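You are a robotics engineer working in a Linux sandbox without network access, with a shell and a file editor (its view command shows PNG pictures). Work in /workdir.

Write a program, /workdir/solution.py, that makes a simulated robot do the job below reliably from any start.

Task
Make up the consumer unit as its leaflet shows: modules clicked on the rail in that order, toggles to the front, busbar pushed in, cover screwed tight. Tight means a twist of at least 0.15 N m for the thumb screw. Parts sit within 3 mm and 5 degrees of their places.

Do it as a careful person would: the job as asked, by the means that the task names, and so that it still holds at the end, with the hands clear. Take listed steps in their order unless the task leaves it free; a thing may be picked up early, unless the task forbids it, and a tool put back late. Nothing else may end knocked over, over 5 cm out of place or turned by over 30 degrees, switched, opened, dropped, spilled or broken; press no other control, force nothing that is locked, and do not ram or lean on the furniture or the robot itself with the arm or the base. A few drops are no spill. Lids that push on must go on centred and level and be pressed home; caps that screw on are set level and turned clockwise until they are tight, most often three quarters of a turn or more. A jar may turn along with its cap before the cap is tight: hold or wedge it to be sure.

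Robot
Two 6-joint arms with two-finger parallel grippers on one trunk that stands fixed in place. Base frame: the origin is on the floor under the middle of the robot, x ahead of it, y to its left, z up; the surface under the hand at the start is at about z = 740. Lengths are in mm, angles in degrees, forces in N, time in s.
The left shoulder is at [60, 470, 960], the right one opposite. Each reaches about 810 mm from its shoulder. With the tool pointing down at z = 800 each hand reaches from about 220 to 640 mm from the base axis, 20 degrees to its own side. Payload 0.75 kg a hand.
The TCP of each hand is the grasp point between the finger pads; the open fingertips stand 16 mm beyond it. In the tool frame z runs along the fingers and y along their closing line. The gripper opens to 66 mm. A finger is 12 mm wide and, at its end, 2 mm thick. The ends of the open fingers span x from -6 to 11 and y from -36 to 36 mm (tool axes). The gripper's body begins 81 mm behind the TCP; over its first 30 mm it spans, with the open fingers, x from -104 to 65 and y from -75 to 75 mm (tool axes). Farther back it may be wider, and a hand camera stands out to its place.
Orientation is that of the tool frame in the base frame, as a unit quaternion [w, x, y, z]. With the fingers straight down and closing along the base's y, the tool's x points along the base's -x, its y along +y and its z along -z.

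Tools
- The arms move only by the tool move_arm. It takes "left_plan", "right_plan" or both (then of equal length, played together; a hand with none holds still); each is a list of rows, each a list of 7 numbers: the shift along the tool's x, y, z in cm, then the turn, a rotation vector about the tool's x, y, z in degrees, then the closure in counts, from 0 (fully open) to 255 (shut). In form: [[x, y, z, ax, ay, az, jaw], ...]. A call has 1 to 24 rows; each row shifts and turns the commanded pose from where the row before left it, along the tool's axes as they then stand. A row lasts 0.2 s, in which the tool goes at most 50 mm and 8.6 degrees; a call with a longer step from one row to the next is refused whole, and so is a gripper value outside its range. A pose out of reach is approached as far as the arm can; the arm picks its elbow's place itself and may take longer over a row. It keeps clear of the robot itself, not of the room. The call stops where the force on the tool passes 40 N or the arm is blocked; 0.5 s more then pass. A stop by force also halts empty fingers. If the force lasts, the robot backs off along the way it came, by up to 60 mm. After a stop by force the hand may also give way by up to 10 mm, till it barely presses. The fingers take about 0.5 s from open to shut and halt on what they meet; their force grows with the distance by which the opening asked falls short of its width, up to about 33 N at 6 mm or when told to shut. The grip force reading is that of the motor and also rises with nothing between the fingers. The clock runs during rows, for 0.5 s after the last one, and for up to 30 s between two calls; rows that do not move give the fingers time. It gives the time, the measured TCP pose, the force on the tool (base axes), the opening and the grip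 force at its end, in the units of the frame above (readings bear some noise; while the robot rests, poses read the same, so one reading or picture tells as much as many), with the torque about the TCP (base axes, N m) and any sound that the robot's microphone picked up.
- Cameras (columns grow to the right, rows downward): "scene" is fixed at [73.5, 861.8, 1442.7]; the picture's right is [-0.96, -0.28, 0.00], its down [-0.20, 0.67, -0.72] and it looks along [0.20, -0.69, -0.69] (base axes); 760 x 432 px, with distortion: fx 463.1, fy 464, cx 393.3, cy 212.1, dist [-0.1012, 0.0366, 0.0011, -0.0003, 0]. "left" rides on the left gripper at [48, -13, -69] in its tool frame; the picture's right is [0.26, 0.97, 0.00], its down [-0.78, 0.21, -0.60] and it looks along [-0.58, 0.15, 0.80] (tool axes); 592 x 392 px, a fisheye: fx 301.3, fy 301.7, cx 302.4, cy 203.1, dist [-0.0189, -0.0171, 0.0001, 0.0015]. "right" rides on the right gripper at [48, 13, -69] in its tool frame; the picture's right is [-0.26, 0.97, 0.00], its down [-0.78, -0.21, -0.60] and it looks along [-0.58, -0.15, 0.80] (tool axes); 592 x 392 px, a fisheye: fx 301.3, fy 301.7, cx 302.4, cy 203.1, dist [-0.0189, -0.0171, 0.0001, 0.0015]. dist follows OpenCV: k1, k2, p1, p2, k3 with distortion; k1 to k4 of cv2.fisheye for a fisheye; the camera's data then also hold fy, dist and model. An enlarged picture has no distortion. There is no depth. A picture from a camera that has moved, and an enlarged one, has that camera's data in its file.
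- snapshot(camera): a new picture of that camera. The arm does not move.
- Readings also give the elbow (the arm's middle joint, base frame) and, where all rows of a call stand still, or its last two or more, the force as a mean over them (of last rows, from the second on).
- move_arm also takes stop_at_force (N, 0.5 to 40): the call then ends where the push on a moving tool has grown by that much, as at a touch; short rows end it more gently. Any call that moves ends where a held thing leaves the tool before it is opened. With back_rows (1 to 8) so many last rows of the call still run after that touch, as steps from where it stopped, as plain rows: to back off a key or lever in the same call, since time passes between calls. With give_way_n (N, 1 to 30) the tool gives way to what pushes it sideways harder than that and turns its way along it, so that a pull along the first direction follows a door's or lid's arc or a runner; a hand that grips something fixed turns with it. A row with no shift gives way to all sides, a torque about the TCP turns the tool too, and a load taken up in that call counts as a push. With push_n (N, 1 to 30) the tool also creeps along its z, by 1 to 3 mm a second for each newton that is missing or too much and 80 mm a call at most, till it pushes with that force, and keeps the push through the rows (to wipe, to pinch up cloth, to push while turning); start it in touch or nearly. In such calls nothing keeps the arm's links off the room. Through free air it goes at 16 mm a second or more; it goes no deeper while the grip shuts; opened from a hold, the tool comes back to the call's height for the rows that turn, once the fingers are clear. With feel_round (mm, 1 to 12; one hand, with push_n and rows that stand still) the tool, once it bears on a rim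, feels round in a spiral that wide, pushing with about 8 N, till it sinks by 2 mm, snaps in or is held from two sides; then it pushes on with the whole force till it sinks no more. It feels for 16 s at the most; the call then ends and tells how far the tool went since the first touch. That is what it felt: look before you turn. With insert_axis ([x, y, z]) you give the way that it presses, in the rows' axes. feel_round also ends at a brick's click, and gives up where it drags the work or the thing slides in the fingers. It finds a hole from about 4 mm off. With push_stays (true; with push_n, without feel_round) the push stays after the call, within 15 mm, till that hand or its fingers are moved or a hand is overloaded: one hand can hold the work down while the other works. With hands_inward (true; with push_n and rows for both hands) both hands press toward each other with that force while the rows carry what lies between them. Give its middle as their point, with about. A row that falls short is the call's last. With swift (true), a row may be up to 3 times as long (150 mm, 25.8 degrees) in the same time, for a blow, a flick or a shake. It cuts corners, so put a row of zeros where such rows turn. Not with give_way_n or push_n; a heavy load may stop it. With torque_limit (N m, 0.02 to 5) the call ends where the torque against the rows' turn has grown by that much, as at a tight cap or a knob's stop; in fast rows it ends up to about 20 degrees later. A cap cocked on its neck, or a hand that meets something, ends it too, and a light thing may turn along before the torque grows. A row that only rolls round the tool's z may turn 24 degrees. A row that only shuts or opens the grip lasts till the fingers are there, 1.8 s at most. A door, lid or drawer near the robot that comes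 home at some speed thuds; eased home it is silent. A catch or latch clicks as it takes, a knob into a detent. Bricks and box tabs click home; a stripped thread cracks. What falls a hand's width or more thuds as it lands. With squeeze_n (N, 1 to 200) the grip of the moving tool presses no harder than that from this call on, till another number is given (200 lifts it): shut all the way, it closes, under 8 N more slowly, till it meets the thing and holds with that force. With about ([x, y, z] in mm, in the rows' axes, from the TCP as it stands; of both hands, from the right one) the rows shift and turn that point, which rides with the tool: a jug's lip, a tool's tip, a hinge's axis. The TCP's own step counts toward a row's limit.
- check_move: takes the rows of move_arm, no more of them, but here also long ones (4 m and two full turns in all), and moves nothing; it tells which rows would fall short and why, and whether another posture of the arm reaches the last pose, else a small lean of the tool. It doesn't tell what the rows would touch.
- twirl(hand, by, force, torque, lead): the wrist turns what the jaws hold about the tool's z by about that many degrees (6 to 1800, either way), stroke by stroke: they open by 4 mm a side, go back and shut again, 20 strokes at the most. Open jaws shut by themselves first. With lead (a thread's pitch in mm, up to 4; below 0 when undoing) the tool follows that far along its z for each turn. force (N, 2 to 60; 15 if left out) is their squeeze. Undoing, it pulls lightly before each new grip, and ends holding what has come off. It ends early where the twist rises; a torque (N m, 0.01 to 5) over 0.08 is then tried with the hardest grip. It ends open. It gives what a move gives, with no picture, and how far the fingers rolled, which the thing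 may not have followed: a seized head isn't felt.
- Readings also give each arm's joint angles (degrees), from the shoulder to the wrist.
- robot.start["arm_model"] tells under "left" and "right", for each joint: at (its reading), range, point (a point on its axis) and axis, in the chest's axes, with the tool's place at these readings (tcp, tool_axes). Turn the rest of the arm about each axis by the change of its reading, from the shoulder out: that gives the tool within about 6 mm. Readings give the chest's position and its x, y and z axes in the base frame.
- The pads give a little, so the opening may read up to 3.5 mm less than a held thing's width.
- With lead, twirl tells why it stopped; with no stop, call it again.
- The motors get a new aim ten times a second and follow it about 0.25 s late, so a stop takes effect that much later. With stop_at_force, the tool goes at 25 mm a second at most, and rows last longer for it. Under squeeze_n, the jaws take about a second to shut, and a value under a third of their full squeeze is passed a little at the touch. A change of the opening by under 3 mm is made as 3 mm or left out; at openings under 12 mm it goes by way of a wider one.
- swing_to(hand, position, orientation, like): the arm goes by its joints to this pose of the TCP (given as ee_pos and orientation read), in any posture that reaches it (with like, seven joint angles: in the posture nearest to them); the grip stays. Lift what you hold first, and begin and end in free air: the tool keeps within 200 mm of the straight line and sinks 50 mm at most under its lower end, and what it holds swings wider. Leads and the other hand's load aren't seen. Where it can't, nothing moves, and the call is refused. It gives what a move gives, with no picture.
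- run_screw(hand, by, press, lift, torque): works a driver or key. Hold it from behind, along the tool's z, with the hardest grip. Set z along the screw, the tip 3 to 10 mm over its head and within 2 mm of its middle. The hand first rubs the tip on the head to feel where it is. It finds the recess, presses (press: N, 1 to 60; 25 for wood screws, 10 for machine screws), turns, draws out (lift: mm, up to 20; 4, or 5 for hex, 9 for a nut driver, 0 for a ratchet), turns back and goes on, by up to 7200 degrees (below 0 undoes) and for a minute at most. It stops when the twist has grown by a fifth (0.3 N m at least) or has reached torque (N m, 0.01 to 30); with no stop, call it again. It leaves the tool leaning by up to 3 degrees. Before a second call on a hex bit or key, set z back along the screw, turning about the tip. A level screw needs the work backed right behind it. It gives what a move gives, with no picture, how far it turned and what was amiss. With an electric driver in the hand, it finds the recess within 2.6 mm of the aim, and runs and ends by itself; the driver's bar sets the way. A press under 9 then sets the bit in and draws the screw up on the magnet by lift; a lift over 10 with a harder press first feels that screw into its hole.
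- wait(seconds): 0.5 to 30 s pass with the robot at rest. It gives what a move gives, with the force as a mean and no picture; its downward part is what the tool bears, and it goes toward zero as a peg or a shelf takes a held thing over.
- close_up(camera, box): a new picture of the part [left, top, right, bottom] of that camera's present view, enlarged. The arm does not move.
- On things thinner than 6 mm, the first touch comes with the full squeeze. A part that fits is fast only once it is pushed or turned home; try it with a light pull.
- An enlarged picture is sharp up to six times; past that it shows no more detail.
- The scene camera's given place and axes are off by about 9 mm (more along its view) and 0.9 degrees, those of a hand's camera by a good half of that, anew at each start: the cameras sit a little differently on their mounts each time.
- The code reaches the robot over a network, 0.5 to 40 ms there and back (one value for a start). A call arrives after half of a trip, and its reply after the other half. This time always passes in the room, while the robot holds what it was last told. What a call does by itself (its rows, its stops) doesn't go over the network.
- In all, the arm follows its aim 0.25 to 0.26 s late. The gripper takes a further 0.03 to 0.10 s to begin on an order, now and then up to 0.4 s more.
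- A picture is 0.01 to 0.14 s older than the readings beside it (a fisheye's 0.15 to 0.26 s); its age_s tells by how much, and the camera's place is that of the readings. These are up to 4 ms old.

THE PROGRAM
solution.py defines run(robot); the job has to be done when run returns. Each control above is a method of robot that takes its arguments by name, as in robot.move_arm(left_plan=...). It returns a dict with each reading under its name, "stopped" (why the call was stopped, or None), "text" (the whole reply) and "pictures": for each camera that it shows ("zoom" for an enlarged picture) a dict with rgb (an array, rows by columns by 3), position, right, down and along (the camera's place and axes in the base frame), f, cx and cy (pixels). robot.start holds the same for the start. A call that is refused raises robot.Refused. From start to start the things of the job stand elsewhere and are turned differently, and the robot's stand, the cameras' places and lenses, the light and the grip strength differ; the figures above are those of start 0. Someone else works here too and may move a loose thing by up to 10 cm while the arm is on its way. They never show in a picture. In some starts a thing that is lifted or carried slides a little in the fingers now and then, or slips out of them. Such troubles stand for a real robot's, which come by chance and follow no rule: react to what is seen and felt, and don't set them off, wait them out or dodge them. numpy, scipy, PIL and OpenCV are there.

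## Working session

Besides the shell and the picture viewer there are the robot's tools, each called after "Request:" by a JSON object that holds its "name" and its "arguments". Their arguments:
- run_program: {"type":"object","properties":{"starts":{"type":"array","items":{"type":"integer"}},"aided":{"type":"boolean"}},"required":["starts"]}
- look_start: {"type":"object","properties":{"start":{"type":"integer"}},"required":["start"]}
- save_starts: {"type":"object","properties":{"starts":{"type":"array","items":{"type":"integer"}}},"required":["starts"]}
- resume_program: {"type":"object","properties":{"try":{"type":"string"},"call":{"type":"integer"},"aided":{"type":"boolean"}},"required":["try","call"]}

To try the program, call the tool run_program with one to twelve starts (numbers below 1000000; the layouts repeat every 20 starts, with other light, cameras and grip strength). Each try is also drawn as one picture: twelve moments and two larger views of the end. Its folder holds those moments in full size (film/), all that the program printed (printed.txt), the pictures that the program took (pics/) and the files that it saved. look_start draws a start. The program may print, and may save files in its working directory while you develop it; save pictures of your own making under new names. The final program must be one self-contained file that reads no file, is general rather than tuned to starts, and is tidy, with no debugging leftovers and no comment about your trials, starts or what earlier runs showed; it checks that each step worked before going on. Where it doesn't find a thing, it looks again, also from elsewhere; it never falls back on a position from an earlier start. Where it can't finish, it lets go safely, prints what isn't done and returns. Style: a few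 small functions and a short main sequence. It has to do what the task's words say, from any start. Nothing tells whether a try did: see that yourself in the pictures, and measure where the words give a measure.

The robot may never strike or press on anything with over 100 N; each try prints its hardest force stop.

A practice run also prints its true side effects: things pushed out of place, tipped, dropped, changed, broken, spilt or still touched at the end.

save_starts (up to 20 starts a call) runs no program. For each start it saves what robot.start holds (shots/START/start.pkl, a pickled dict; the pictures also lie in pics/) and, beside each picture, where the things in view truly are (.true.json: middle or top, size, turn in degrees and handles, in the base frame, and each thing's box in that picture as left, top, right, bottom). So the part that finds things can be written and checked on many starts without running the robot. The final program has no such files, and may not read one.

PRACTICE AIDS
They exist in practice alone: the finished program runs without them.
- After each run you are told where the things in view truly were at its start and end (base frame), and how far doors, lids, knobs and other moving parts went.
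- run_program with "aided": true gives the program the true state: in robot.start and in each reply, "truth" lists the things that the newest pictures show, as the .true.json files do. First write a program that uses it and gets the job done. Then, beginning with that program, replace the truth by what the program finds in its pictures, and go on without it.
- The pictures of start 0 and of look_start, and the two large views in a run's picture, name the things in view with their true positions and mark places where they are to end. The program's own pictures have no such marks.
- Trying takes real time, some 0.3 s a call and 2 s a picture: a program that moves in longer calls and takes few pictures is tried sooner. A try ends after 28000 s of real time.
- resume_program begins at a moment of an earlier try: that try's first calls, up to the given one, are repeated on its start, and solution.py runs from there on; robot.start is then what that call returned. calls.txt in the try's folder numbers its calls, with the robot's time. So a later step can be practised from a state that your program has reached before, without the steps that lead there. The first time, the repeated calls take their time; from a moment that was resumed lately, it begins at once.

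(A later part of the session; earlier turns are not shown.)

```bash
cd /workdir; cat src/bench.py src/plan.py
```

```text
from plan import *
import dbg  # dev


# ---------------------------------------------------------------- what is known of the bench

class Bench:
    """The two arms, and the things with the places where they were last seen."""
    PARKED = {'left': down((280, 520, 1050), 0), 'right': down((280, -380, 1050), 0)}
    SIGHTS = [(-300, 10), (-170, 50), (-20, 130), (120, 120), (200, 0), (270, 110), (340, -20), (420, 80)]     # from the unit

    def __init__(self, robot, loose):
        self.arms = self.left, self.right = Arm(robot, 'left'), Arm(robot, 'right')
        self.board, self.unit, self.loose = Thing('board', board_shape()), Thing('unit', unit_shape()), loose
        self.level, self.working, self.rng = TABLE + BOARD_HEIGHT, None, np.random.default_rng(0)
        self.last_grasp = False         # whether the left hand's load is gripped fit to go to its place
        self.shunned = []               # points where putting something down has failed
        self.rail = -0.8                # how far behind their seats the modules seem to be as they click
        self.posts, self.screws = {}, {}        # by their x: where the posts' bores are, and the screws that are in them

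    def things(self, but=None):
        for arm in self.arms:
            if arm.load:
                arm.load.pose = arm.pose @ arm.grasp
        return [t for t in (self.unit, *self.loose, *self.screws.values()) if t is not but and (t is self.unit or not t.lost)]

    def missing(self):
        return [t for t in (self.unit, *self.loose) if t.lost]

    def blockers(self, but):
        return [(t.shape, t.pose) for t in self.things(but)]

    def relief(self, but):
        return Relief(self.board, self.things(but))

    def pick(self, name):
        """The loose thing of that name; of two alike, the one on the unit, or else the upright one or the one farther back."""
        def rank(thing):
            x, y, _ = apply(inv(self.unit.pose) @ thing.pose, thing.middle)
            return abs(x) < 125 and abs(y) < 95, thing.pose[2, 2] > 0.9, y

        alike = [t for t in self.loose if t.name == name and not t.lost]
        if not alike:
            raise Trouble(f'no {name} part was found')
        return max(alike, key=rank)

    def fitted(self, thing, place):
        """From now on the thing is part of the unit."""
        self.loose.remove(thing)
        self.unit.shape.join(thing.shape, place[:3, 3])

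    def use(self, arm):
        """Gets the other arm out of this one's way."""
        other = self.right if arm is self.left else self.left
        if self.working is not arm:
            other.travel(self.PARKED[other.hand], 880)
        self.working = arm

    def find_unit(self, arm):
        """Looks along the bench till the unit shows."""
        for y in 240, 120, 380, 0, 500, 240, -100:
            target = np.array([370, y, self.level])
            for view in overview(arm, target, self.rng):
                T, score = spot(view, self.unit, target)
                dbg.log('spot', y, '%.2f' % score, dbg.pv(T), dbg.keep('first', arm, view))  # dev
                if score > 0.8:
                    return levelled(T, self.level)
        raise Trouble('the unit was not found')

    def calibrate(self, arm):
        """Finds the camera's mount and the joints' offsets by looking at the fingers and the unit."""
        unit, seen = self.unit, arm.sightings
        self.use(arm)
        for _ in range(3):
            if measure_fingers(arm) > 0.8:
                break
            arm.go(shift(z=15) @ arm.pose @ turn(z=40))
        for _ in range(3):
            unit.pose = unit.pose if self.left.sightings else self.find_unit(arm)
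            for pose in varied_outlooks(arm, unit.pose[:3, 3], self.rng):
                arm.go(pose)
                view = arm.look(apply(unit.pose, unit.corners), 25 if len(seen) < 2 else 12)
                T, score = best_fit(view, unit.shape, unit.pose, (12, 12, 8, 2, 2, 3) if seen else (15, 15, 15, 3, 3, 5), tries=30)
                T, score = (T, score) if score > 0.82 else spot(view, unit, unit.pose[:3, 3])
                dbg.log('cal', arm.hand, arm.q.round(), 'score %.2f' % score, gap(unit.pose, T), dbg.keep('cal', arm, view))  # dev
                if score > 0.78:
                    seen.append((arm.q - arm.PLAY * arm.side, inv(arm.pose) @ T))
                    unit.pose, worst = solve_offsets(self.arms, unit.pose)
                    dbg.log('offsets', self.left.offset, self.right.offset, 'worst %.1f' % worst, 'unit', dbg.pv(unit.pose))  # dev
                    if worst > 4.5:
                        seen.clear()
            if len(seen) >= 4:
                self.level = unit.pose[2, 3]
                return
        self.left.sightings, self.right.sightings = [], []
        raise Trouble(f'the {arm.hand} arm could not be calibrated')

    def survey(self):
        """Finds all things afresh; while any is missing, looks again from elsewhere."""
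        for arm in self.arms:
            if len(arm.sightings) < 4:
                self.calibrate(arm)
        views = {arm: [] for arm in self.arms}
        for thing in self.unit, *self.loose:
            thing.lost = True
        for again in range(3):
            for arm in sorted(self.arms, key=lambda arm: arm is not self.working):
                targets = apply(self.unit.pose, np.c_[self.SIGHTS + again * self.rng.uniform(-40, 40, (8, 2)), np.zeros(8)])
                for target in targets[(targets[:, 1] > 40) == (arm is self.left)][::1 if arm is self.left else -1]:
                    self.use(arm)
                    arm.grip(66, at_once=False)
                    views[arm] += overview(arm, target, self.rng)
                    dbg.keep('s', arm, views[arm][-1])  # dev
            self.search([group for group in views.values() if group], again == 2)
            if not self.missing():
                return

    def search(self, groups, everywhere):
        """Places the missing things where the views show them at rest: in all views together, then in each arm's own. What is
        still missing is sought as it may lie after a fall, round where it was or everywhere. Doubtful fits come last."""
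        area, views, fits = apply(self.unit.pose, box_corners((-540, -200, 0), (540, 230, 0)))[:, :2], sum(groups, []), []
        if self.board.pose is None:
            self.find_board(views, area)
        for group in [views] + groups * (len(groups) > 1):
            if self.missing():
                self.match(self.missing(), EdgeMaps(group, area.min(0), area.max(0), 2.0), False, fits, views)
        for thing in [t for t in self.missing() if t is not self.unit]:
            near = area if everywhere or thing.pose is None else apply(thing.pose, thing.middle)[:2] + [[-110], [110]]
            self.match([thing], EdgeMaps(views, near.min(0), near.max(0), 2.0), True, fits, views)
        self.accept(fits, 0, views)

    def match(self, things, maps, tumbled, fits, views):
        """Adds fits of the things at their former poses and at the maps' best ones, first a few; accepts the good ones."""
        hunches, group = {}, [view for view, *_ in maps.views]
        covered = tumbled and all(t.name == 'screw' for t in self.loose)
        levels = [self.level, self.level + WALL_TOP + COVER_TOP][:1 + covered]
        for depth, least in (3, 0.8), (15, 0.72):
            for shape, thing in {thing.shape: thing for thing in things if thing.lost}.items():
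                alike = [t for t in things if t.lost and t.shape is shape]
                if shape not in hunches:
                    swept = [T for poses in zip(*(maps.sweep(thing, level, tumbled) for level in levels)) for T in poses
                             if tumbled or thing is self.unit or not overlaps(thing, T, [self.unit])]
                    hunches[shape] = iter([t.pose for t in alike if t.pose is not None] + swept)
                for pose in islice((T for T in hunches[shape] if not self.barred(thing, T)), depth + len(alike)):
                    for T, score, seen in (confirm(group, thing, T, self.blockers(thing)) for T in lookalikes(thing, pose)):
                        if score > (0.8 if tumbled else 0.72):
                            fits.append((score - 0.08 * (T[2, 2] < 0.99), shape, T, seen))
                self.accept(fits, least, views)

    def accept(self, fits, least, views):
        """Places missing things by the fits that score over the least, best first; of two alike, the one that was nearer."""
        for score, shape, T, seen in sorted((fit for fit in fits if fit[0] > least), key=lambda fit: -fit[0]):
            for thing in sorted(self.missing(), key=lambda t: t.pose is not None and norm(gap(t.pose, T)[:3])):
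                if thing.shape is shape and not self.barred(thing, T) and voted_name(seen, thing, self.blockers(thing)) == thing.name:
                    self.place(thing, T, views)
                    dbg.log('found', thing.name, least, '%.2f' % score, dbg.pv(thing.pose))  # dev
                    break

    def barred(self, thing, T):
        """Whether the thing can't be at T: another is there, or it would have to stand without a hole to stand in."""
        holes = np.r_[apply(self.board.pose, [(75, 115, 0), (128, 115, 0)]), apply(self.unit.pose, [(-POST_X, POST_Y, 0), (POST_X, POST_Y, 0)])]
        unheld = thing.stands and T[2, 2] > 0.9 and norm(holes[:, :2] - T[:2, 3], axis=1).min() > 14
        return unheld or overlaps(thing, T, [t for t in self.things(thing) if t is not self.unit])

    def place(self, thing, T, views):
        """Notes where a thing was found. The blank's two ends differ only by a hole; unless that shows, it faces as before."""
        if thing.name == 'blank':
            former = self.board.pose if thing.pose is None else thing.pose
            if hole_votes(views, thing, T, self.blockers(thing)) + 0.5 * T[:3, 1] @ former[:3, 1] < 0:
                T = T @ turn(z=180)
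        in_unit = thing is not self.unit and overlaps(thing, T, [self.unit])
        thing.pose, thing.lost = T if in_unit else rested(thing, T, self.board), False

    def find_board(self, views, area):
        poses = EdgeMaps(views, area.min(0), area.max(0), 5.0).sweep(self.board, self.level)[:3]
        poses = [T for pose in poses for T in lookalikes(self.board, pose) if T[:3, 0] @ self.unit.pose[:3, 0] > 0.7]
        sights = [(view, self.board.shape) for view in views]
        fits = [fit(sights, T, leeway(T, (8, 8, 0.01, 0.01, 0.01, 1)), (12, 8, 5), self.blockers(None))
                for T in (*poses, self.unit.pose @ shift(y=30))]
        dbg.log('board', [(round(s, 2), dbg.pv(inv(self.unit.pose) @ T)[[0, 1, 5]]) for T, s in fits])  # dev
        self.board.pose = max(fits, key=lambda r: r[1])[0]

    def refind(self, view, thing, spread):
        """Corrects a thing's pose by a picture."""
        others, spreads = self.blockers(thing), [spread, np.multiply(spread, (4, 4, 1, 1, 1, 3)), (7, 7, 3, 8, 8, 4)]
        T, spreads = (levelled(thing.pose, self.level), spreads[:2]) if thing is self.unit else (thing.pose, spreads)
        T, score = track(view, thing, T, spreads, None, others)
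        dbg.log('  refind', thing.name, '%.2f' % score, gap(thing.pose, T), dbg.show(view, [(thing.shape, T)], thing.name, others))  # dev
        if score < 0.55 or norm(gap(thing.pose, T)[:3]) > 14 and name_of(view, thing, T, others) not in (thing.name, None):
            thing.lost = True
            raise Trouble(f'the {thing.name} part is not where it was')
        thing.pose, thing.lost = T, False

    def refine(self, arm, thing):
        """Corrects a thing's pose by a picture from close by, if that shows it clearly."""
        view, others = arm.look(apply(thing.pose, thing.corners)), self.blockers(thing)
        T, score = best_fit(view, thing.shape, thing.pose, (2.5, 2.5, 2.5, 0.7, 0.7, 1.5), None, 8, others)
        dbg.log('  refine', thing.name, '%.2f' % score, gap(thing.pose, T), dbg.show(view, [(thing.shape, T)], 'near', others))  # dev
        if score > 0.72:
            thing.pose = T

    def check_load(self, arm, view, spread):
        """Finds how the load sits in the fingers."""
        thing, spreads = arm.load, [spread, np.multiply(spread, (3, 1, 3, 2, 6, 2))]
        T, score = track(view, thing, arm.pose @ arm.grasp, spreads, arm.pose @ shift(z=10), self.blockers(thing))
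        dbg.log('  held', thing.name, '%.2f' % score, gap(arm.grasp, inv(arm.pose) @ T), 'w', arm.width, dbg.show(view, [(thing.shape, T)], 'held', self.blockers(thing)))  # dev
        if score < 0.45:
            raise Trouble(f'the {thing.name} part has slid in the fingers')
        arm.grasp = inv(arm.pose) @ T


def track(view, thing, T, spreads, frame, others):
    """The best fit near T within the first of the spreads or, while that is poor, within the next.
    The farther off another fit lies and the fewer edges it shows, the better it has to be."""
    best = best_fit(view, thing.shape, T, spreads[0], frame, 12, others)
    for spread in spreads[1:]:
        if best[1] < 0.72:
            G, score = best_fit(view, thing.shape, T, spread, frame, 30, others)
            margin = 0.02 + 0.004 * norm(gap(T, G)[:3]) + 3 / (visible(view, thing.shape, G, others).sum() + 1)
            best = (G, score) if score > best[1] + margin else best
    echoes = [best_fit(view, thing.shape, best[0] @ echo, spreads[0], frame, 1, others) for echo in thing.echoes]
    return max([best, *((G, score - 0.03) for G, score in echoes)], key=lambda r: r[1])
from detect import *


# ---------------------------------------------------------------- planning grasps and regrasps

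CARRY, HOVER, REGRASP = 102, 90, 10         # heights over the board for loads and fingertips; the cost of a regrasp


class Relief:
    """The heights of all that stands on the bench, widened by a margin."""
    CELL, ORIGIN = 2.0, np.array([0, -800])

    def __init__(self, board, things):
        self.level = board.pose[2, 3]
        xy = np.stack(np.meshgrid(np.arange(450), np.arange(900)), -1) * self.CELL + self.ORIGIN
        behind = (xy - board.pose[:2, 3]) @ board.pose[:2, 1] - 185
        self.heights = np.float32(self.level - BOARD_HEIGHT + 1.4 * behind.clip(0))      # the table and the leaflet
        self.heights[xy[..., 0] < STAND_X] = self.level + 90                            # the robot's stand
        for thing in board, *things:
            for low, high in *thing.shape.boxes, thing.corners[[0, -1]] * [1, 1, 0.05]:
                P, mask = apply(thing.pose, box_corners(low, high)), np.zeros(self.heights.shape, np.uint8)
                cv2.fillConvexPoly(mask, cv2.convexHull(np.int32(np.round((P[:, :2] - self.ORIGIN) / self.CELL))), 1)
                np.maximum(self.heights, P[:, 2].max(), out=self.heights, where=mask > 0)
        self.maps = np.array([cv2.dilate(self.heights, np.ones((n, n))) for n in (3, 9)])

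    def under(self, P, wide=False):
        ij = np.int32((P[..., :2] - self.ORIGIN) / self.CELL + 0.5).clip(0, np.array(self.heights.shape[::-1]) - 1)
        return self.maps[np.int8(wide), ij[..., 1], ij[..., 0]]


def backed_off(T, floor):
    """Tool poses drawn back along the fingers till their tips are above the floor."""
    T, fall = T.copy(), np.maximum(-T[..., 2, 2], 0.6)
    T[..., :3, 3] -= T[..., :3, 2] * np.maximum((floor - T[..., 2, 3]) / fall + 16.4, 30)[..., None]
    return T


def grasp_costs(arm, thing, G, opening, poses, relief, fingers=True):
    """How awkward the grasp G is with the thing at each of the poses; infinite where it can't be made.
    Without fingers, only the rest of the hand has to keep clear."""
    T, cost = poses @ G, np.full(len(poses), np.inf)
    which = np.flatnonzero(T[:, 2, 2] < -0.35)
    lifted = T[which]
    lifted[:, 2, 3] += relief.level + CARRY - apply(poses[which], thing.corners)[..., 2].min(1)
    q = np.array([arm.postures(P) for P in (T[which], lifted, backed_off(T[which], relief.level + HOVER))])
    q, which = q[:, np.isfinite(q).all((0, 2))], which[np.isfinite(q).all((0, 2))]
    points = hand_points(opening)[fingers | (hand_points(opening)[:, 2] < -30)]
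    P, need = apply(T[which], points), np.interp(points[:, 2], [-81, 0], [10, 1.5])
    strain = np.maximum.reduce([36 - q[..., 2], 25 - q[..., 4], np.abs(q[..., 3]) - 70, np.abs(q[..., 5]) - 155, 0 * q[..., 0]])
    awkward = np.polyval([1 / 15, 1 / 5, 0], strain.max(0).clip(0, 16)) + np.abs(q[0, :, 3::2]).sum(1) / 500
    awkward += 1.5 * (P[..., 2] - relief.under(P, wide=True) < need).any(1) + 40 * (T[which, 2, 2] + 0.56).clip(0)
    cost[which] = np.where((P[..., 2] - relief.under(P, points[:, 2] < -60) < need).any(1), np.inf, awkward)
    return cost


def free_places(thing, board, relief):
    """Poses in which the thing can be put down on the board or just beside it, and how cramped each is."""
    grid = np.array([board.pose @ shift(x, y) for x in range(-400, 521, 20) for y in range(-133, 140, 10)])
    grid[:, 2, 3] = relief.under(grid[:, :3, 3])
    grid = grid[grid[:, 2, 3] < relief.level + 1]
    places, costs = [], []
    for rest, cost in [*zip(thing.rests, (0, 2, 2)), *((stand, 60) for stand in thing.stands)]:
        low, high = apply(rest, thing.corners).min(0), apply(rest, thing.corners).max(0)
        middle, half = (low + high) / 2 * [1, 1, 0], (high - low) / 2 + 3
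        foot = np.array(list(product(*(np.linspace(-h, h, int(h / 6) + 2) for h in half[:2]), [0])))
        for yaw in range(0, 360, 30):
            P = apply(grid @ turn(z=yaw), foot)
            flat = (np.abs(relief.under(P) - P[..., 2]) < 1).all(1)
            P = P[flat]
            places.append(grid[flat] @ turn(z=yaw) @ shift(*-middle) @ rest)
            costs.append(1.5 * (relief.under(P, wide=True) > P[..., 2] + 1).any(1) + 2 * (P[:, 0, 2] < relief.level - 1) + cost)
    return np.concatenate(places), np.concatenate(costs)


def plan_grasp(arms, thing, goal, board, relief):
    """The best next grasp toward having the thing in the first arm's hand, fit to go to the goal; with no
    goal, toward having it elsewhere. Gives the arm, the grasp and, unless that is the last one, places to
    put it down with their costs. Gives None where there is no way."""
    ways = list(product(arms, thing.grasps))

    def costs(poses):
        return np.array([grasp_costs(arm, thing, g.pose, g.opening, poses, relief) + g.cost for arm, g in ways])

    def last_cost(arm, g):
        if arm is not arms[0] or not g.final:
            return np.inf
        return 0 if goal is None else grasp_costs(arm, thing, g.pose, g.opening, goal @ thing.twins, relief, False).min()

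    now, last = costs(thing.pose @ thing.twins), np.array([last_cost(*way) for way in ways])
    worn = np.array([4 * thing.uses[arm.hand, g.pose.tobytes()] for arm, g in ways])
    here, onward = now.min(1) + worn, np.full(len(ways), np.inf)
    direct = onward if goal is None else last
    if REGRASP < (here + direct).min() and here.min() < np.inf:
        places, cramp = free_places(thing, board, relief)
        there = costs(places) + (worn * np.isinf(last))[:, None]
        for _ in range(3):
            worth = (there + np.minimum(last, onward)[:, None]).min(0) + cramp + REGRASP
            onward = (there + worth).min(1, initial=np.inf)
    total = here + np.minimum(direct, onward)
    best = total.argmin()
    if np.isinf(total[best]):
        return None
    thing.pose = thing.pose @ thing.twins[now[best].argmin()]
    return *ways[best], None if direct[best] <= onward[best] else (places, worth)
```

```bash
cd /workdir; cat src/detect.py src/vis.py
```

```text
from calib import *


# ---------------------------------------------------------------- finding things

class EdgeMaps:
    """The edges of several views, laid on level planes over a patch of the bench and sorted by bearing."""
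    BINS, RIM = 12, 90

    def __init__(self, views, low, high, cell):
        self.low, self.cell, self.planes = np.array(low, float), cell, {}
        self.size = np.int32((high - self.low) / cell) + 1
        self.views = [(view, *self.outline(view)) for view in views]

    @staticmethod
    def outline(view):
        """The view's mask of what the hand leaves free, and rays to its edges and a step along them."""
        def rays(uv):
            return np.c_[(uv - view.centre) / view.f, np.ones(len(uv))] @ view.pose[:3, :3].T

        h, w = view.img.shape[:2]
        grid = np.stack(np.meshgrid(np.arange(4, w, 8), np.arange(4, h, 8)), -1)
        free = view.shows(view.pose[:3, 3] + 200 * rays(grid.reshape(-1, 2))).reshape(grid.shape[:2])
        free = cv2.resize(cv2.erode(np.float32(free), np.ones((3, 3))), (w, h))
        slope = np.stack([cv2.Sobel(view.img, cv2.CV_32F, 1 - k, k) / 4 for k in (0, 1)], -1)
        slope = np.take_along_axis(slope, norm(slope, axis=3).argmax(2)[..., None, None], 2)[:, :, 0]
        v, u = np.nonzero(cv2.Canny(np.int16(1000 * slope[..., 0]), np.int16(1000 * slope[..., 1]), 35, 50, L2gradient=True) * (free > 0.5))
        size, along = norm(slope[v, u], axis=1), unit_vector(slope[v, u])[:, ::-1] * [1, -1]
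        order = np.argsort(size)
        return free, rays(np.c_[u, v])[order], rays(np.c_[u, v] + along)[order], (size ** 2 / (size ** 2 + 0.08 ** 2))[order]

    def plane(self, z):
        """By bearing and cell, from 0 to 4: how well the views agree on an edge at this height."""
        if z not in self.planes:
            w, h = self.size + 2 * self.RIM
            origin = self.low - self.RIM * self.cell
            total, cover = np.zeros((self.BINS, h, w), np.float32), np.zeros((h, w), np.float32)
            for view, free, at, ahead, strength in self.views:
                eye = view.pose[:3, 3]
                a, b = ((eye + r * ((z - eye[2]) / r[:, 2:].clip(None, -0.2)) - [*origin, 0]) / self.cell for r in (at, ahead))
                ok = ((a[:, :2] > 0) & (a[:, :2] < [w - 1, h - 1])).all(1) & (at[:, 2] < -0.2)
                bearing = np.arctan2(*(b - a)[ok, 1::-1].T) / np.pi * self.BINS
                marks = np.zeros_like(total)
                for k in np.floor(bearing), np.ceil(bearing):
                    marks[np.int32(k) % self.BINS, np.int32(a[ok, 1] + 0.5), np.int32(a[ok, 0] + 0.5)] = strength[ok]
                total += [cv2.dilate(m, np.ones((3, 3))) for m in marks]
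                K = np.array([[view.f, 0, view.centre[0]], [0, view.f, view.centre[1]], [0, 0, 1]])
                H = K @ view.pose[:3, :3].T @ np.c_[np.eye(3, 2) * self.cell, [*origin, z] - eye]
                cover += cv2.warpPerspective(free, H, (int(w), int(h)), flags=cv2.WARP_INVERSE_MAP)
            total /= cover.clip(1)
            self.planes[z] = np.uint8((total - 0.6 * cv2.blur(total.mean(0), (5, 5))).clip(0, 0.8) * 5 + 0.5)
        return self.planes[z]

    def sweep(self, thing, level, tumbled=False):
        """The poses of the thing on a level, best first by the edges that they meet."""
        (w, h), shape = self.size, thing.shape
        best, which, poses = np.zeros((h, w), np.float32), np.zeros((h, w), int), []
        for rest in thing.tumbles() if tumbled else [*thing.rests, *thing.stands]:
            rest = shift(*-apply(rest, thing.middle)[:2], level) @ rest
            P, D = apply(rest, shape.P), shape.D @ rest[:3, :3].T
            seen = np.flatnonzero(shape.seen_from(apply(inv(rest), [0, 0, level + 350])) & (np.abs(D[:, 2]) < 0.75))
            bearings = unit_vector(D[seen, :2])
            share = np.cumsum(1 / (np.abs(bearings @ bearings.T) > 0.9).sum(1) ** tumbled)
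            seen = seen[np.searchsorted(share, np.linspace(0, share[-1], 60))]
            planes = [self.plane(z) for z in 2 * self.cell * np.round(P[seen, 2] / (2 * self.cell))]
            for yaw in np.linspace(0, 360, 2 * int(1.6 * norm(P[seen, :2], axis=1).max() / self.cell + 6), endpoint=False):
                cells = np.int32(apply(turn(z=yaw), P[seen])[:, :2] / self.cell + self.RIM + 0.5)
                bins = np.int32(np.round((np.degrees(np.arctan2(D[seen, 1], D[seen, 0])) + yaw) / 180 * self.BINS)) % self.BINS
                total = np.zeros((h, w), np.uint8)
                for plane, k, (i, j) in zip(planes, bins, cells):
                    total += plane[k, j:j + h, i:i + w]
                better = total > best
                best[better], which[better] = total[better], len(poses)
                poses.append(turn(z=yaw) @ rest)
        rank = best + cv2.GaussianBlur(best, (0, 0), 1) / 240
        j, i = np.nonzero(rank == cv2.dilate(rank, np.ones((7, 7))))
        order = np.argsort(-rank[j, i])[:400]
        return [shift(*(self.low + self.cell * np.array([i, j]))) @ poses[which[j, i]] for j, i in zip(j[order], i[order])]


def lookalikes(thing, T):
    """A pose and those that may be taken for it: turned half round and, for the busbar, off by a tooth."""
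    frames = [T @ shift(*thing.middle), shift(*apply(T, thing.middle))][:1 if T[2, 2] > 0.99 else 2]
    return [G @ echo for G in (T, *(F @ turn(z=180) @ inv(F) @ T for F in frames)) for echo in (np.eye(4), *thing.echoes)]


def spot(view, thing, near):
    """The best fit of a large thing within 250 mm of a point, in a view whose pose is only roughly known."""
    poses = EdgeMaps([view], near[:2] - 250, near[:2] + 250, 3.0).sweep(thing, near[2])[:3]
    return max((best_fit(view, thing.shape, T, (5, 5, 10, 3, 3, 2), tries=8) for pose in poses for T in lookalikes(thing, pose)),
               key=lambda r: r[1])


def confirm(views, thing, T, others):
    """Fits the thing near T in the views that show it. Gives its pose, its score and, best first, each view with its own fit."""
    hull = apply(T, thing.corners)
    views = sorted(views, key=lambda view: norm(view.pose[:2, 3] - T[:2, 3]) / 1000 - view.shows(hull).mean())[:3]
    sights = [(view, thing.shape) for view in views if view.shows(hull).mean() > 0.45]
    if not sights:
        return T, 0.0, []
    for _ in range(3):
        before, frame = T, shift(*apply(T, thing.middle))
        T, score = fit(sights, T, leeway(T, (3, 3, 2, 5, 5, 5), frame), (8, 5, 3), others)
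        if score < 0.5 or norm(gap(before, T)[3:]) < 3:
            break
    fits = [fit([sight], T, leeway(T, (2, 2, 1, 0.5, 0.5, 1), frame), (4, 3), others) for sight in sights]
    fits = sorted(zip(fits, sights), key=lambda r: -r[0][1])
    scores = [score for (_, score), _ in fits]
    return T, (scores[0] + sum(scores)) / (len(scores) + 1), [(view, G) for (G, _), (view, _) in fits]


HUES = {'red': (2, -1, -1), 'yellow': (3, 2, -5), 'green': (-1, 2, -1), 'blue': (-1, 0, 1)}
SHADES = {'screw': (box_corners((-4, -4, 20), (4, 4, 24)), -2.0, -0.4),
          'busbar': ([(x, 0, 10) for x in range(-56, 57, 16)], -0.9, -0.15),
          'blank': ([(0, y, 62) for y in (-15, -5, 5, 15)] + [(0, y, 42) for y in (-34, 34)], -0.35, 1.0)}


def in_shade(view, thing, T, others):
    """Whether a colourless thing at T shows as the grey that it should be, against the picture's white."""
    if thing.name not in SHADES:
        return True
    points, darkest, brightest = SHADES[thing.name]
    P = apply(T, points)[view.shows(apply(T, points), others)]
    if 2 * len(P) < len(points):
        return False
    shade = np.median(view.sample(view.project(P)[None])[0], 0) - np.percentile(view.img[::8, ::8], 99, (0, 1))
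    return darkest < shade.mean() < brightest and np.ptp(shade) < 0.27


def name_of(view, thing, T, others):
    """What a thing of this shape at T is, if the view tells: modules go by their toggles' colours."""
    if thing.name not in (*HUES, 'black', 'blank'):
        return thing.name
    half, _, top = thing.corners[-1]
    xs = (half - 5) * unit_vector(apply(inv(T), view.pose[:3, 3]))[0] + np.array([-1.5, 0, 1.5])
    toggle = apply(T, list(product(xs, [-12.4, -11.4, -10.4, *[11.4, 12.4, 13.4] * (thing.name == 'blank')], [top - 4])))
    body = apply(T, list(product(xs, np.linspace(10, 21, 6), [NOSE_TOP - 2])))
    if not view.shows(np.r_[toggle, body], others).all():
        return None
    toggle, body = (view.sample(view.project(P)[None])[0] for P in (toggle, body))
    tint = toggle.mean(0) - np.percentile(body, 85, axis=0)
    name_of.tint = tint  # dev
    hues = unit_vector(np.array(list(HUES.values()))) @ tint
    if hues.max() > 0.13 - 0.1 * min(tint.mean(), 0):
        return list(HUES)[hues.argmax()]
    return 'black' if tint.mean() < -0.4 else 'blank'


def voted_name(seen, thing, others):
    """The name that most of the views give, or else the first of them."""
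    names = [name_of(view, thing, T, others) for view, T in seen if in_shade(view, thing, T, others)]
    return max(filter(None, names), key=names.count, default=None)


def hole_votes(views, blank, near, others):
    """How many more views tell that the blank has its terminal's hole at its front than at its back."""
    votes = 0
    for view in views:
        T, score = fit([(view, blank.shape)], near, leeway(near, (3, 3, 1, 0.5, 0.5, 1)), (8, 5, 3), others)
        slant = unit_vector(apply(inv(T), view.pose[:3, 3]))[1]
        P = apply(T, list(product((-7, -2, 2, 7), [np.sign(slant) * 41], (21, 23, 25))))
        if score > 0.8 and abs(slant) > 0.27 and view.shows(P, others).all():
            contrast = view.sample(view.project(P)[None]).reshape(4, -1).mean(1) @ [0.5, -0.5, -0.5, 0.5]
            votes += np.sign(slant) * (int(contrast < 0.01) - int(contrast > 0.07))
    return votes


def bore_offset(view, T):
    """How far a post's dark bore lies from the middle of the cover's hole at about T; zero where it does not show clearly."""
    grid = np.array(list(product(np.arange(-3.6, 3.7, 0.2), repeat=2)))
    round_ = np.array([(np.cos(a), np.sin(a)) for a in np.radians(np.arange(0, 360, 10))])

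    def rims(middles, r, z):
        outer, inner = (apply(T, np.insert(middles[:, None] + (r + d) * round_, 2, z, axis=2)) for d in (0.25, -0.25))
        return (view.sample(view.project(outer)) - view.sample(view.project(inner))).mean(2)

    hole, eye = grid[rims(grid, 4.6, 0).clip(-0.1, 0.15).sum(1).argmax()], apply(inv(T), view.pose[:3, 3])
    showing = norm(grid[:, None] + 2.7 * round_ + 4 * eye[:2] / eye[2], axis=2) < 4.2
    scores = ((rims(hole + grid, 2.7, -4).clip(-0.1, 0.3) - 0.03) * showing).sum(1)
    bore_offset.note = hole, grid[scores.argmax()], scores.max()  # dev
    return grid[scores.argmax()] * (scores.max() > 3.2)


def overlaps(thing, T, others):
    """Whether the thing at T would stand in the room of one of the others."""
    core = apply(T, thing.middle + np.r_[0.6 * (thing.corners - thing.middle), [[0, 0, 0]]])
    return any(((P > other.corners[0] - 1) & (P < other.corners[-1] + 1)).all(1).any()
               for other in others for P in [apply(inv(other.pose), core)])


def rested(thing, T, board):
    """The pose with the thing set level if it nearly is, and set on the board or the table if it nearly is."""
    def ground(P):
        return board.pose[2, 3] - BOARD_HEIGHT * (np.abs(apply(inv(board.pose), P)) > board.corners[-1] + 3)[..., :2].any(-1)

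    middle, P = shift(*apply(T, thing.middle)), apply(T, thing.shape.P)
    height = (P[:, 2] - ground(P)).min()
    for rest in *thing.rests, *thing.stands:
        up = (T @ inv(rest))[:3, 2]
        if up[2] > np.cos(np.radians(20 if thing.name == 'screw' else 5)):
            T = middle @ swing(up, [0, 0, 1]) @ inv(middle) @ T
            height = (T @ inv(rest))[2, 3] - ground(middle[:3, 3])
    return shift(z=-height * (height < 8)) @ T
from geo import *


# ---------------------------------------------------------------- pictures and edge fits

class View:
    """An enlarged picture, its camera's pose, and the (shape, pose) pairs that may hide things."""

    def __init__(self, pic, pose, blockers=()):
        self.rgb = np.asarray(pic['rgb'])
        self.img = cv2.GaussianBlur(np.log(self.rgb.astype(np.float32) + 25), (0, 0), 0.8)
        self.f, self.centre = pic['f'], np.array([pic['cx'], pic['cy']])
        self.pose, self.blockers = pose, list(blockers)

    def project(self, P):
        P = (P - self.pose[:3, 3]) @ self.pose[:3, :3]
        return P[..., :2] / np.maximum(P[..., 2:], 1e-3) * self.f + self.centre

    def inside(self, uv):
        return ((uv > 3) & (uv < np.array(self.rgb.shape[1::-1]) - 4)).all(-1)

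    def sample(self, uv):
        return cv2.remap(self.img, uv.astype(np.float32), None, cv2.INTER_LINEAR, borderMode=cv2.BORDER_REPLICATE)

    def shows(self, P, others=()):
        """Which of the points are in the picture and not hidden."""
        ok = self.inside(self.project(P))
        for shape, T in [*self.blockers, *others]:
            back = inv(T)
            ok[ok] = ~shape.hides(apply(back, P[ok]), apply(back, self.pose[:3, 3]), 0.6)
        return ok


class Shape:
    """Edge samples and solid boxes of a thing. Loops run anticlockwise as seen; their tone tells
    whether the inside is darker (-1), brighter (+1), either (0), or by which colour it differs.
    Samples on a round face carry its normal and count only where they lie on the outline."""

    def __init__(self):
        self.P, self.D, self.N, self.tone = np.zeros((4, 0, 3))
        self.boxes = np.zeros((0, 2, 3))

    def add(self, P, D, tone, normal=0.0):
        self.P = np.r_[self.P, P]
        self.D = np.r_[self.D, np.broadcast_to(D, P.shape)]
        self.N = np.r_[self.N, np.broadcast_to(normal, P.shape)]
        self.tone = np.r_[self.tone, np.broadcast_to(tone if np.ndim(tone) else np.array([0.5, 0.5, 1]) * tone, P.shape)]

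    def path(self, points, tone=0, step=2.5, normal=0.0):
        points = np.array(points, float)
            n = max(1, int(norm(b - a) / step))
            self.add(a + np.outer((np.arange(n) + 1) / (n + 1), b - a), unit_vector(b - a), tone, normal)

    def rect(self, x0, x1, y0, y1, z, tone=0, step=2.5):
        self.path([(x0, y0, z), (x1, y0, z), (x1, y1, z), (x0, y1, z), (x0, y0, z)], tone, step)

    def ring(self, x, y, z, r, tone=0, n=12):
        a = np.arange(n) * 2 * np.pi / n
        self.add(np.c_[x + r * np.cos(a), y + r * np.sin(a), z + 0 * a], np.c_[-np.sin(a), np.cos(a), 0 * a], tone)

    def solid(self, x0, x1, y0, y1, z0, z1):
        self.boxes = np.r_[self.boxes, [np.sort([[x0, y0, z0], [x1, y1, z1]], axis=0)]]

    def block(self, x0, x1, y0, y1, z0, z1, tone=0, step=2.5):
        """A solid box with its top and upright edges."""
        self.solid(x0, x1, y0, y1, z0, z1)
        self.rect(*sorted([x0, x1]), *sorted([y0, y1]), z1, tone, step)
        for x in x0, x1:
            for y in y0, y1:
                self.path([(x, y, z0), (x, y, z1)], 0, step)

    def cylinder(self, r, z0, z1, step=1.5):
        for a in np.radians(np.arange(0, 360, 15)):
            x, y = r * np.cos(a), r * np.sin(a)
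            self.path([(x, y, z0), (x, y, z1)], 0, step, np.array([x, y, 0]) / r)
            if x > 0.01 and y > 0.01:
                self.solid(-0.95 * x, 0.95 * x, -0.95 * y, 0.95 * y, z0, z1)

    def join(self, other, offset):
        """Takes in another shape that has been fixed to this one at an offset."""
        self.add(other.P + offset, other.D, other.tone, other.N)
        self.boxes = np.r_[self.boxes, other.boxes + offset]
        buried = ((self.P[:, None] > self.boxes[:, 0] + 0.2) & (self.P[:, None] < self.boxes[:, 1] - 0.2)).all(2).any(1)
        self.P, self.D, self.N, self.tone = (a[~buried] for a in (self.P, self.D, self.N, self.tone))

    def solids(self):
        """The same shape without its edges."""
        bare = Shape()
        bare.boxes = self.boxes
        return bare

    def hides(self, P, eye, grow):
        """Which points lie behind one of the boxes, as seen from the eye."""
        ray = (eye - P)[:, None] + 1e-9
        a, b = (self.boxes[:, 0] - grow - P[:, None]) / ray, (self.boxes[:, 1] + grow - P[:, None]) / ray
        near, far = np.minimum(a, b).max(2), np.maximum(a, b).min(2)
        return ((near < far) & (far > 0) & (near < 1)).any(1)

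    def seen_from(self, eye):
        """Which samples face the eye."""
        on_outline = np.abs((self.N * unit_vector(eye - self.P)).sum(1)) < 0.14
        return on_outline & ~self.hides(self.P, eye, -0.15)


def visible(view, shape, T, others):
    """Which samples of the shape at T the view shows."""
    ok = shape.seen_from(apply(inv(T), view.pose[:3, 3]))
    ok[ok] = view.shows(apply(T, shape.P[ok]), others)
    return ok


def edge_marks(view, shape, T, others, reach):
    """For each visible sample: its place on the shape, the edge's normal in the picture, and the
    places along that normal and the strengths of the three best edges within reach pixels."""
    ok = visible(view, shape, T, others)
    uv = view.project(apply(T, shape.P))
    along = view.project(apply(T, shape.P + 0.5 * shape.D)) - uv
    length = norm(along, axis=1)
    ok &= length > 0.25 * np.median(length)
    if not ok.any():
        return np.zeros((0, 3)), np.zeros((0, 2)), np.zeros((0, 3)), np.zeros((0, 3))
    uv, along, tone = uv[ok], along[ok] / length[ok, None], shape.tone[ok, None]
    normal = np.c_[along[:, 1], -along[:, 0]]
    steps = np.arange(-reach - 2, reach + 3)
    line = uv[:, None] + steps[:, None] * normal[:, None]
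    profile = sum(view.sample(line + s * along[:, None]) for s in (-2, 0, 2)) / 3
    slope = profile[:, 2:] - profile[:, :-2]
    size = norm(slope, axis=2)
    left, mid, right = size[:, :-2], size[:, 1:-1], size[:, 2:]
    strength = ((mid >= left) & (mid > right)) * mid ** 2 / (mid ** 2 + 0.06 ** 2) * (0.7 + np.minimum(mid, 0.3))
    strength = strength * np.where((slope[:, 1:-1] * tone).sum(2) < 0, 1 - np.abs(tone).max(2), 1)
    place = steps[2:-2] + 0.5 * (left - right) / np.minimum(left - 2 * mid + right, -1e-6)
    best = np.argsort(-strength / (1 + (steps[2:-2] / (2 * reach)) ** 2), axis=1)[:, :3]
    place = np.take_along_axis(place, best, 1) + (uv * normal).sum(1, keepdims=True)
    return shape.P[ok], normal, place, np.take_along_axis(strength, best, 1)


def edge_rows(view, T, marks, sigma):
    """Soft matches of samples to their edges: miss in pixels, weight, and pixels per gap of T."""
    P, normal, place, strength = marks
    P = apply(T, P)
    now = (view.project(P) * normal).sum(1)
    miss = place - now[:, None]
    w = strength * np.exp(-0.5 * np.minimum((miss / sigma) ** 2, 60))
    total = w.sum(1)
    slope = np.stack([(view.project(P + 0.05 * e) * normal).sum(1) - now for e in np.eye(3)], 1) / 0.05
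    return np.c_[(w * miss).sum(1) / (total + 1e-12), total / (total + 0.25),
                 slope, np.radians(np.cross(P - T[:3, 3], slope))]


def leeway(T, spread, frame=None):
    """The gaps of T that go with a spread in mm and degrees along and about a frame's axes, as columns."""
    frame = shift(*T[:3, 3]) if frame is None else frame
    A = np.kron(np.eye(2), frame[:3, :3])
    A[:3, 3:] = np.radians(np.cross(frame[:3, :3].T, T[:3, 3] - frame[:3, 3])).T
    return A * spread


def fit(sights, T, loose, reaches=(10, 5, 3), others=(), anchor=None):
    """Refines a pose T on the edges in (view, shape) pairs. It is drawn toward the anchor, the
    less the more leeway it has. Gives the pose and the share of edges found."""
    anchor = T if anchor is None else anchor
    stiff = np.linalg.inv(loose @ loose.T)

    def rows(sigma):
        return np.vstack([edge_rows(view, T, m, sigma) for (view, _), m in zip(sights, marks)])

    for reach in reaches:
        marks = [edge_marks(view, shape, T, others, reach) for view, shape in sights]
        if sum(len(m[0]) for m in marks) < 15:
            return T, 0.0
        for sigma in np.geomspace(0.6 * reach, max(0.7, 0.2 * reach), 4):
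            r = rows(sigma)
            weighed = r[:, 2:].T * r[:, 1] / (1.5 * sigma) ** 2 * min(1, 400 / reach / len(r))
            T = nudge(T, np.linalg.solve(weighed @ r[:, 2:] + stiff, weighed @ r[:, 0] + stiff @ gap(T, anchor)))
    return T, rows(0.9)[:, 1].mean() / 0.8 - 0.004 * gap(T, anchor) @ stiff @ gap(T, anchor)


def best_fit(view, shape, T, spread, frame=None, tries=12, others=()):
    """The best of several fits that start round T; a clearly good one ends the search. A fit
    gains nothing by hiding the shape."""
    loose, best, expected = leeway(T, spread, frame), (T, 0.0), visible(view, shape, T, others).sum()
    for i, step in enumerate(np.random.default_rng(0).normal(size=(tries, 6)) @ loose.T):
        found, score = fit([(view, shape)], nudge(T, 0.8 * step * (i > 0)), loose, (20, 10, 5, 3), others, T)
        score *= min(1, visible(view, shape, found, others).sum() / (0.8 * expected + 1))
        best = max(best, (found, score), key=lambda r: r[1])
        if best[1] > 0.88:
            break
    return best
```

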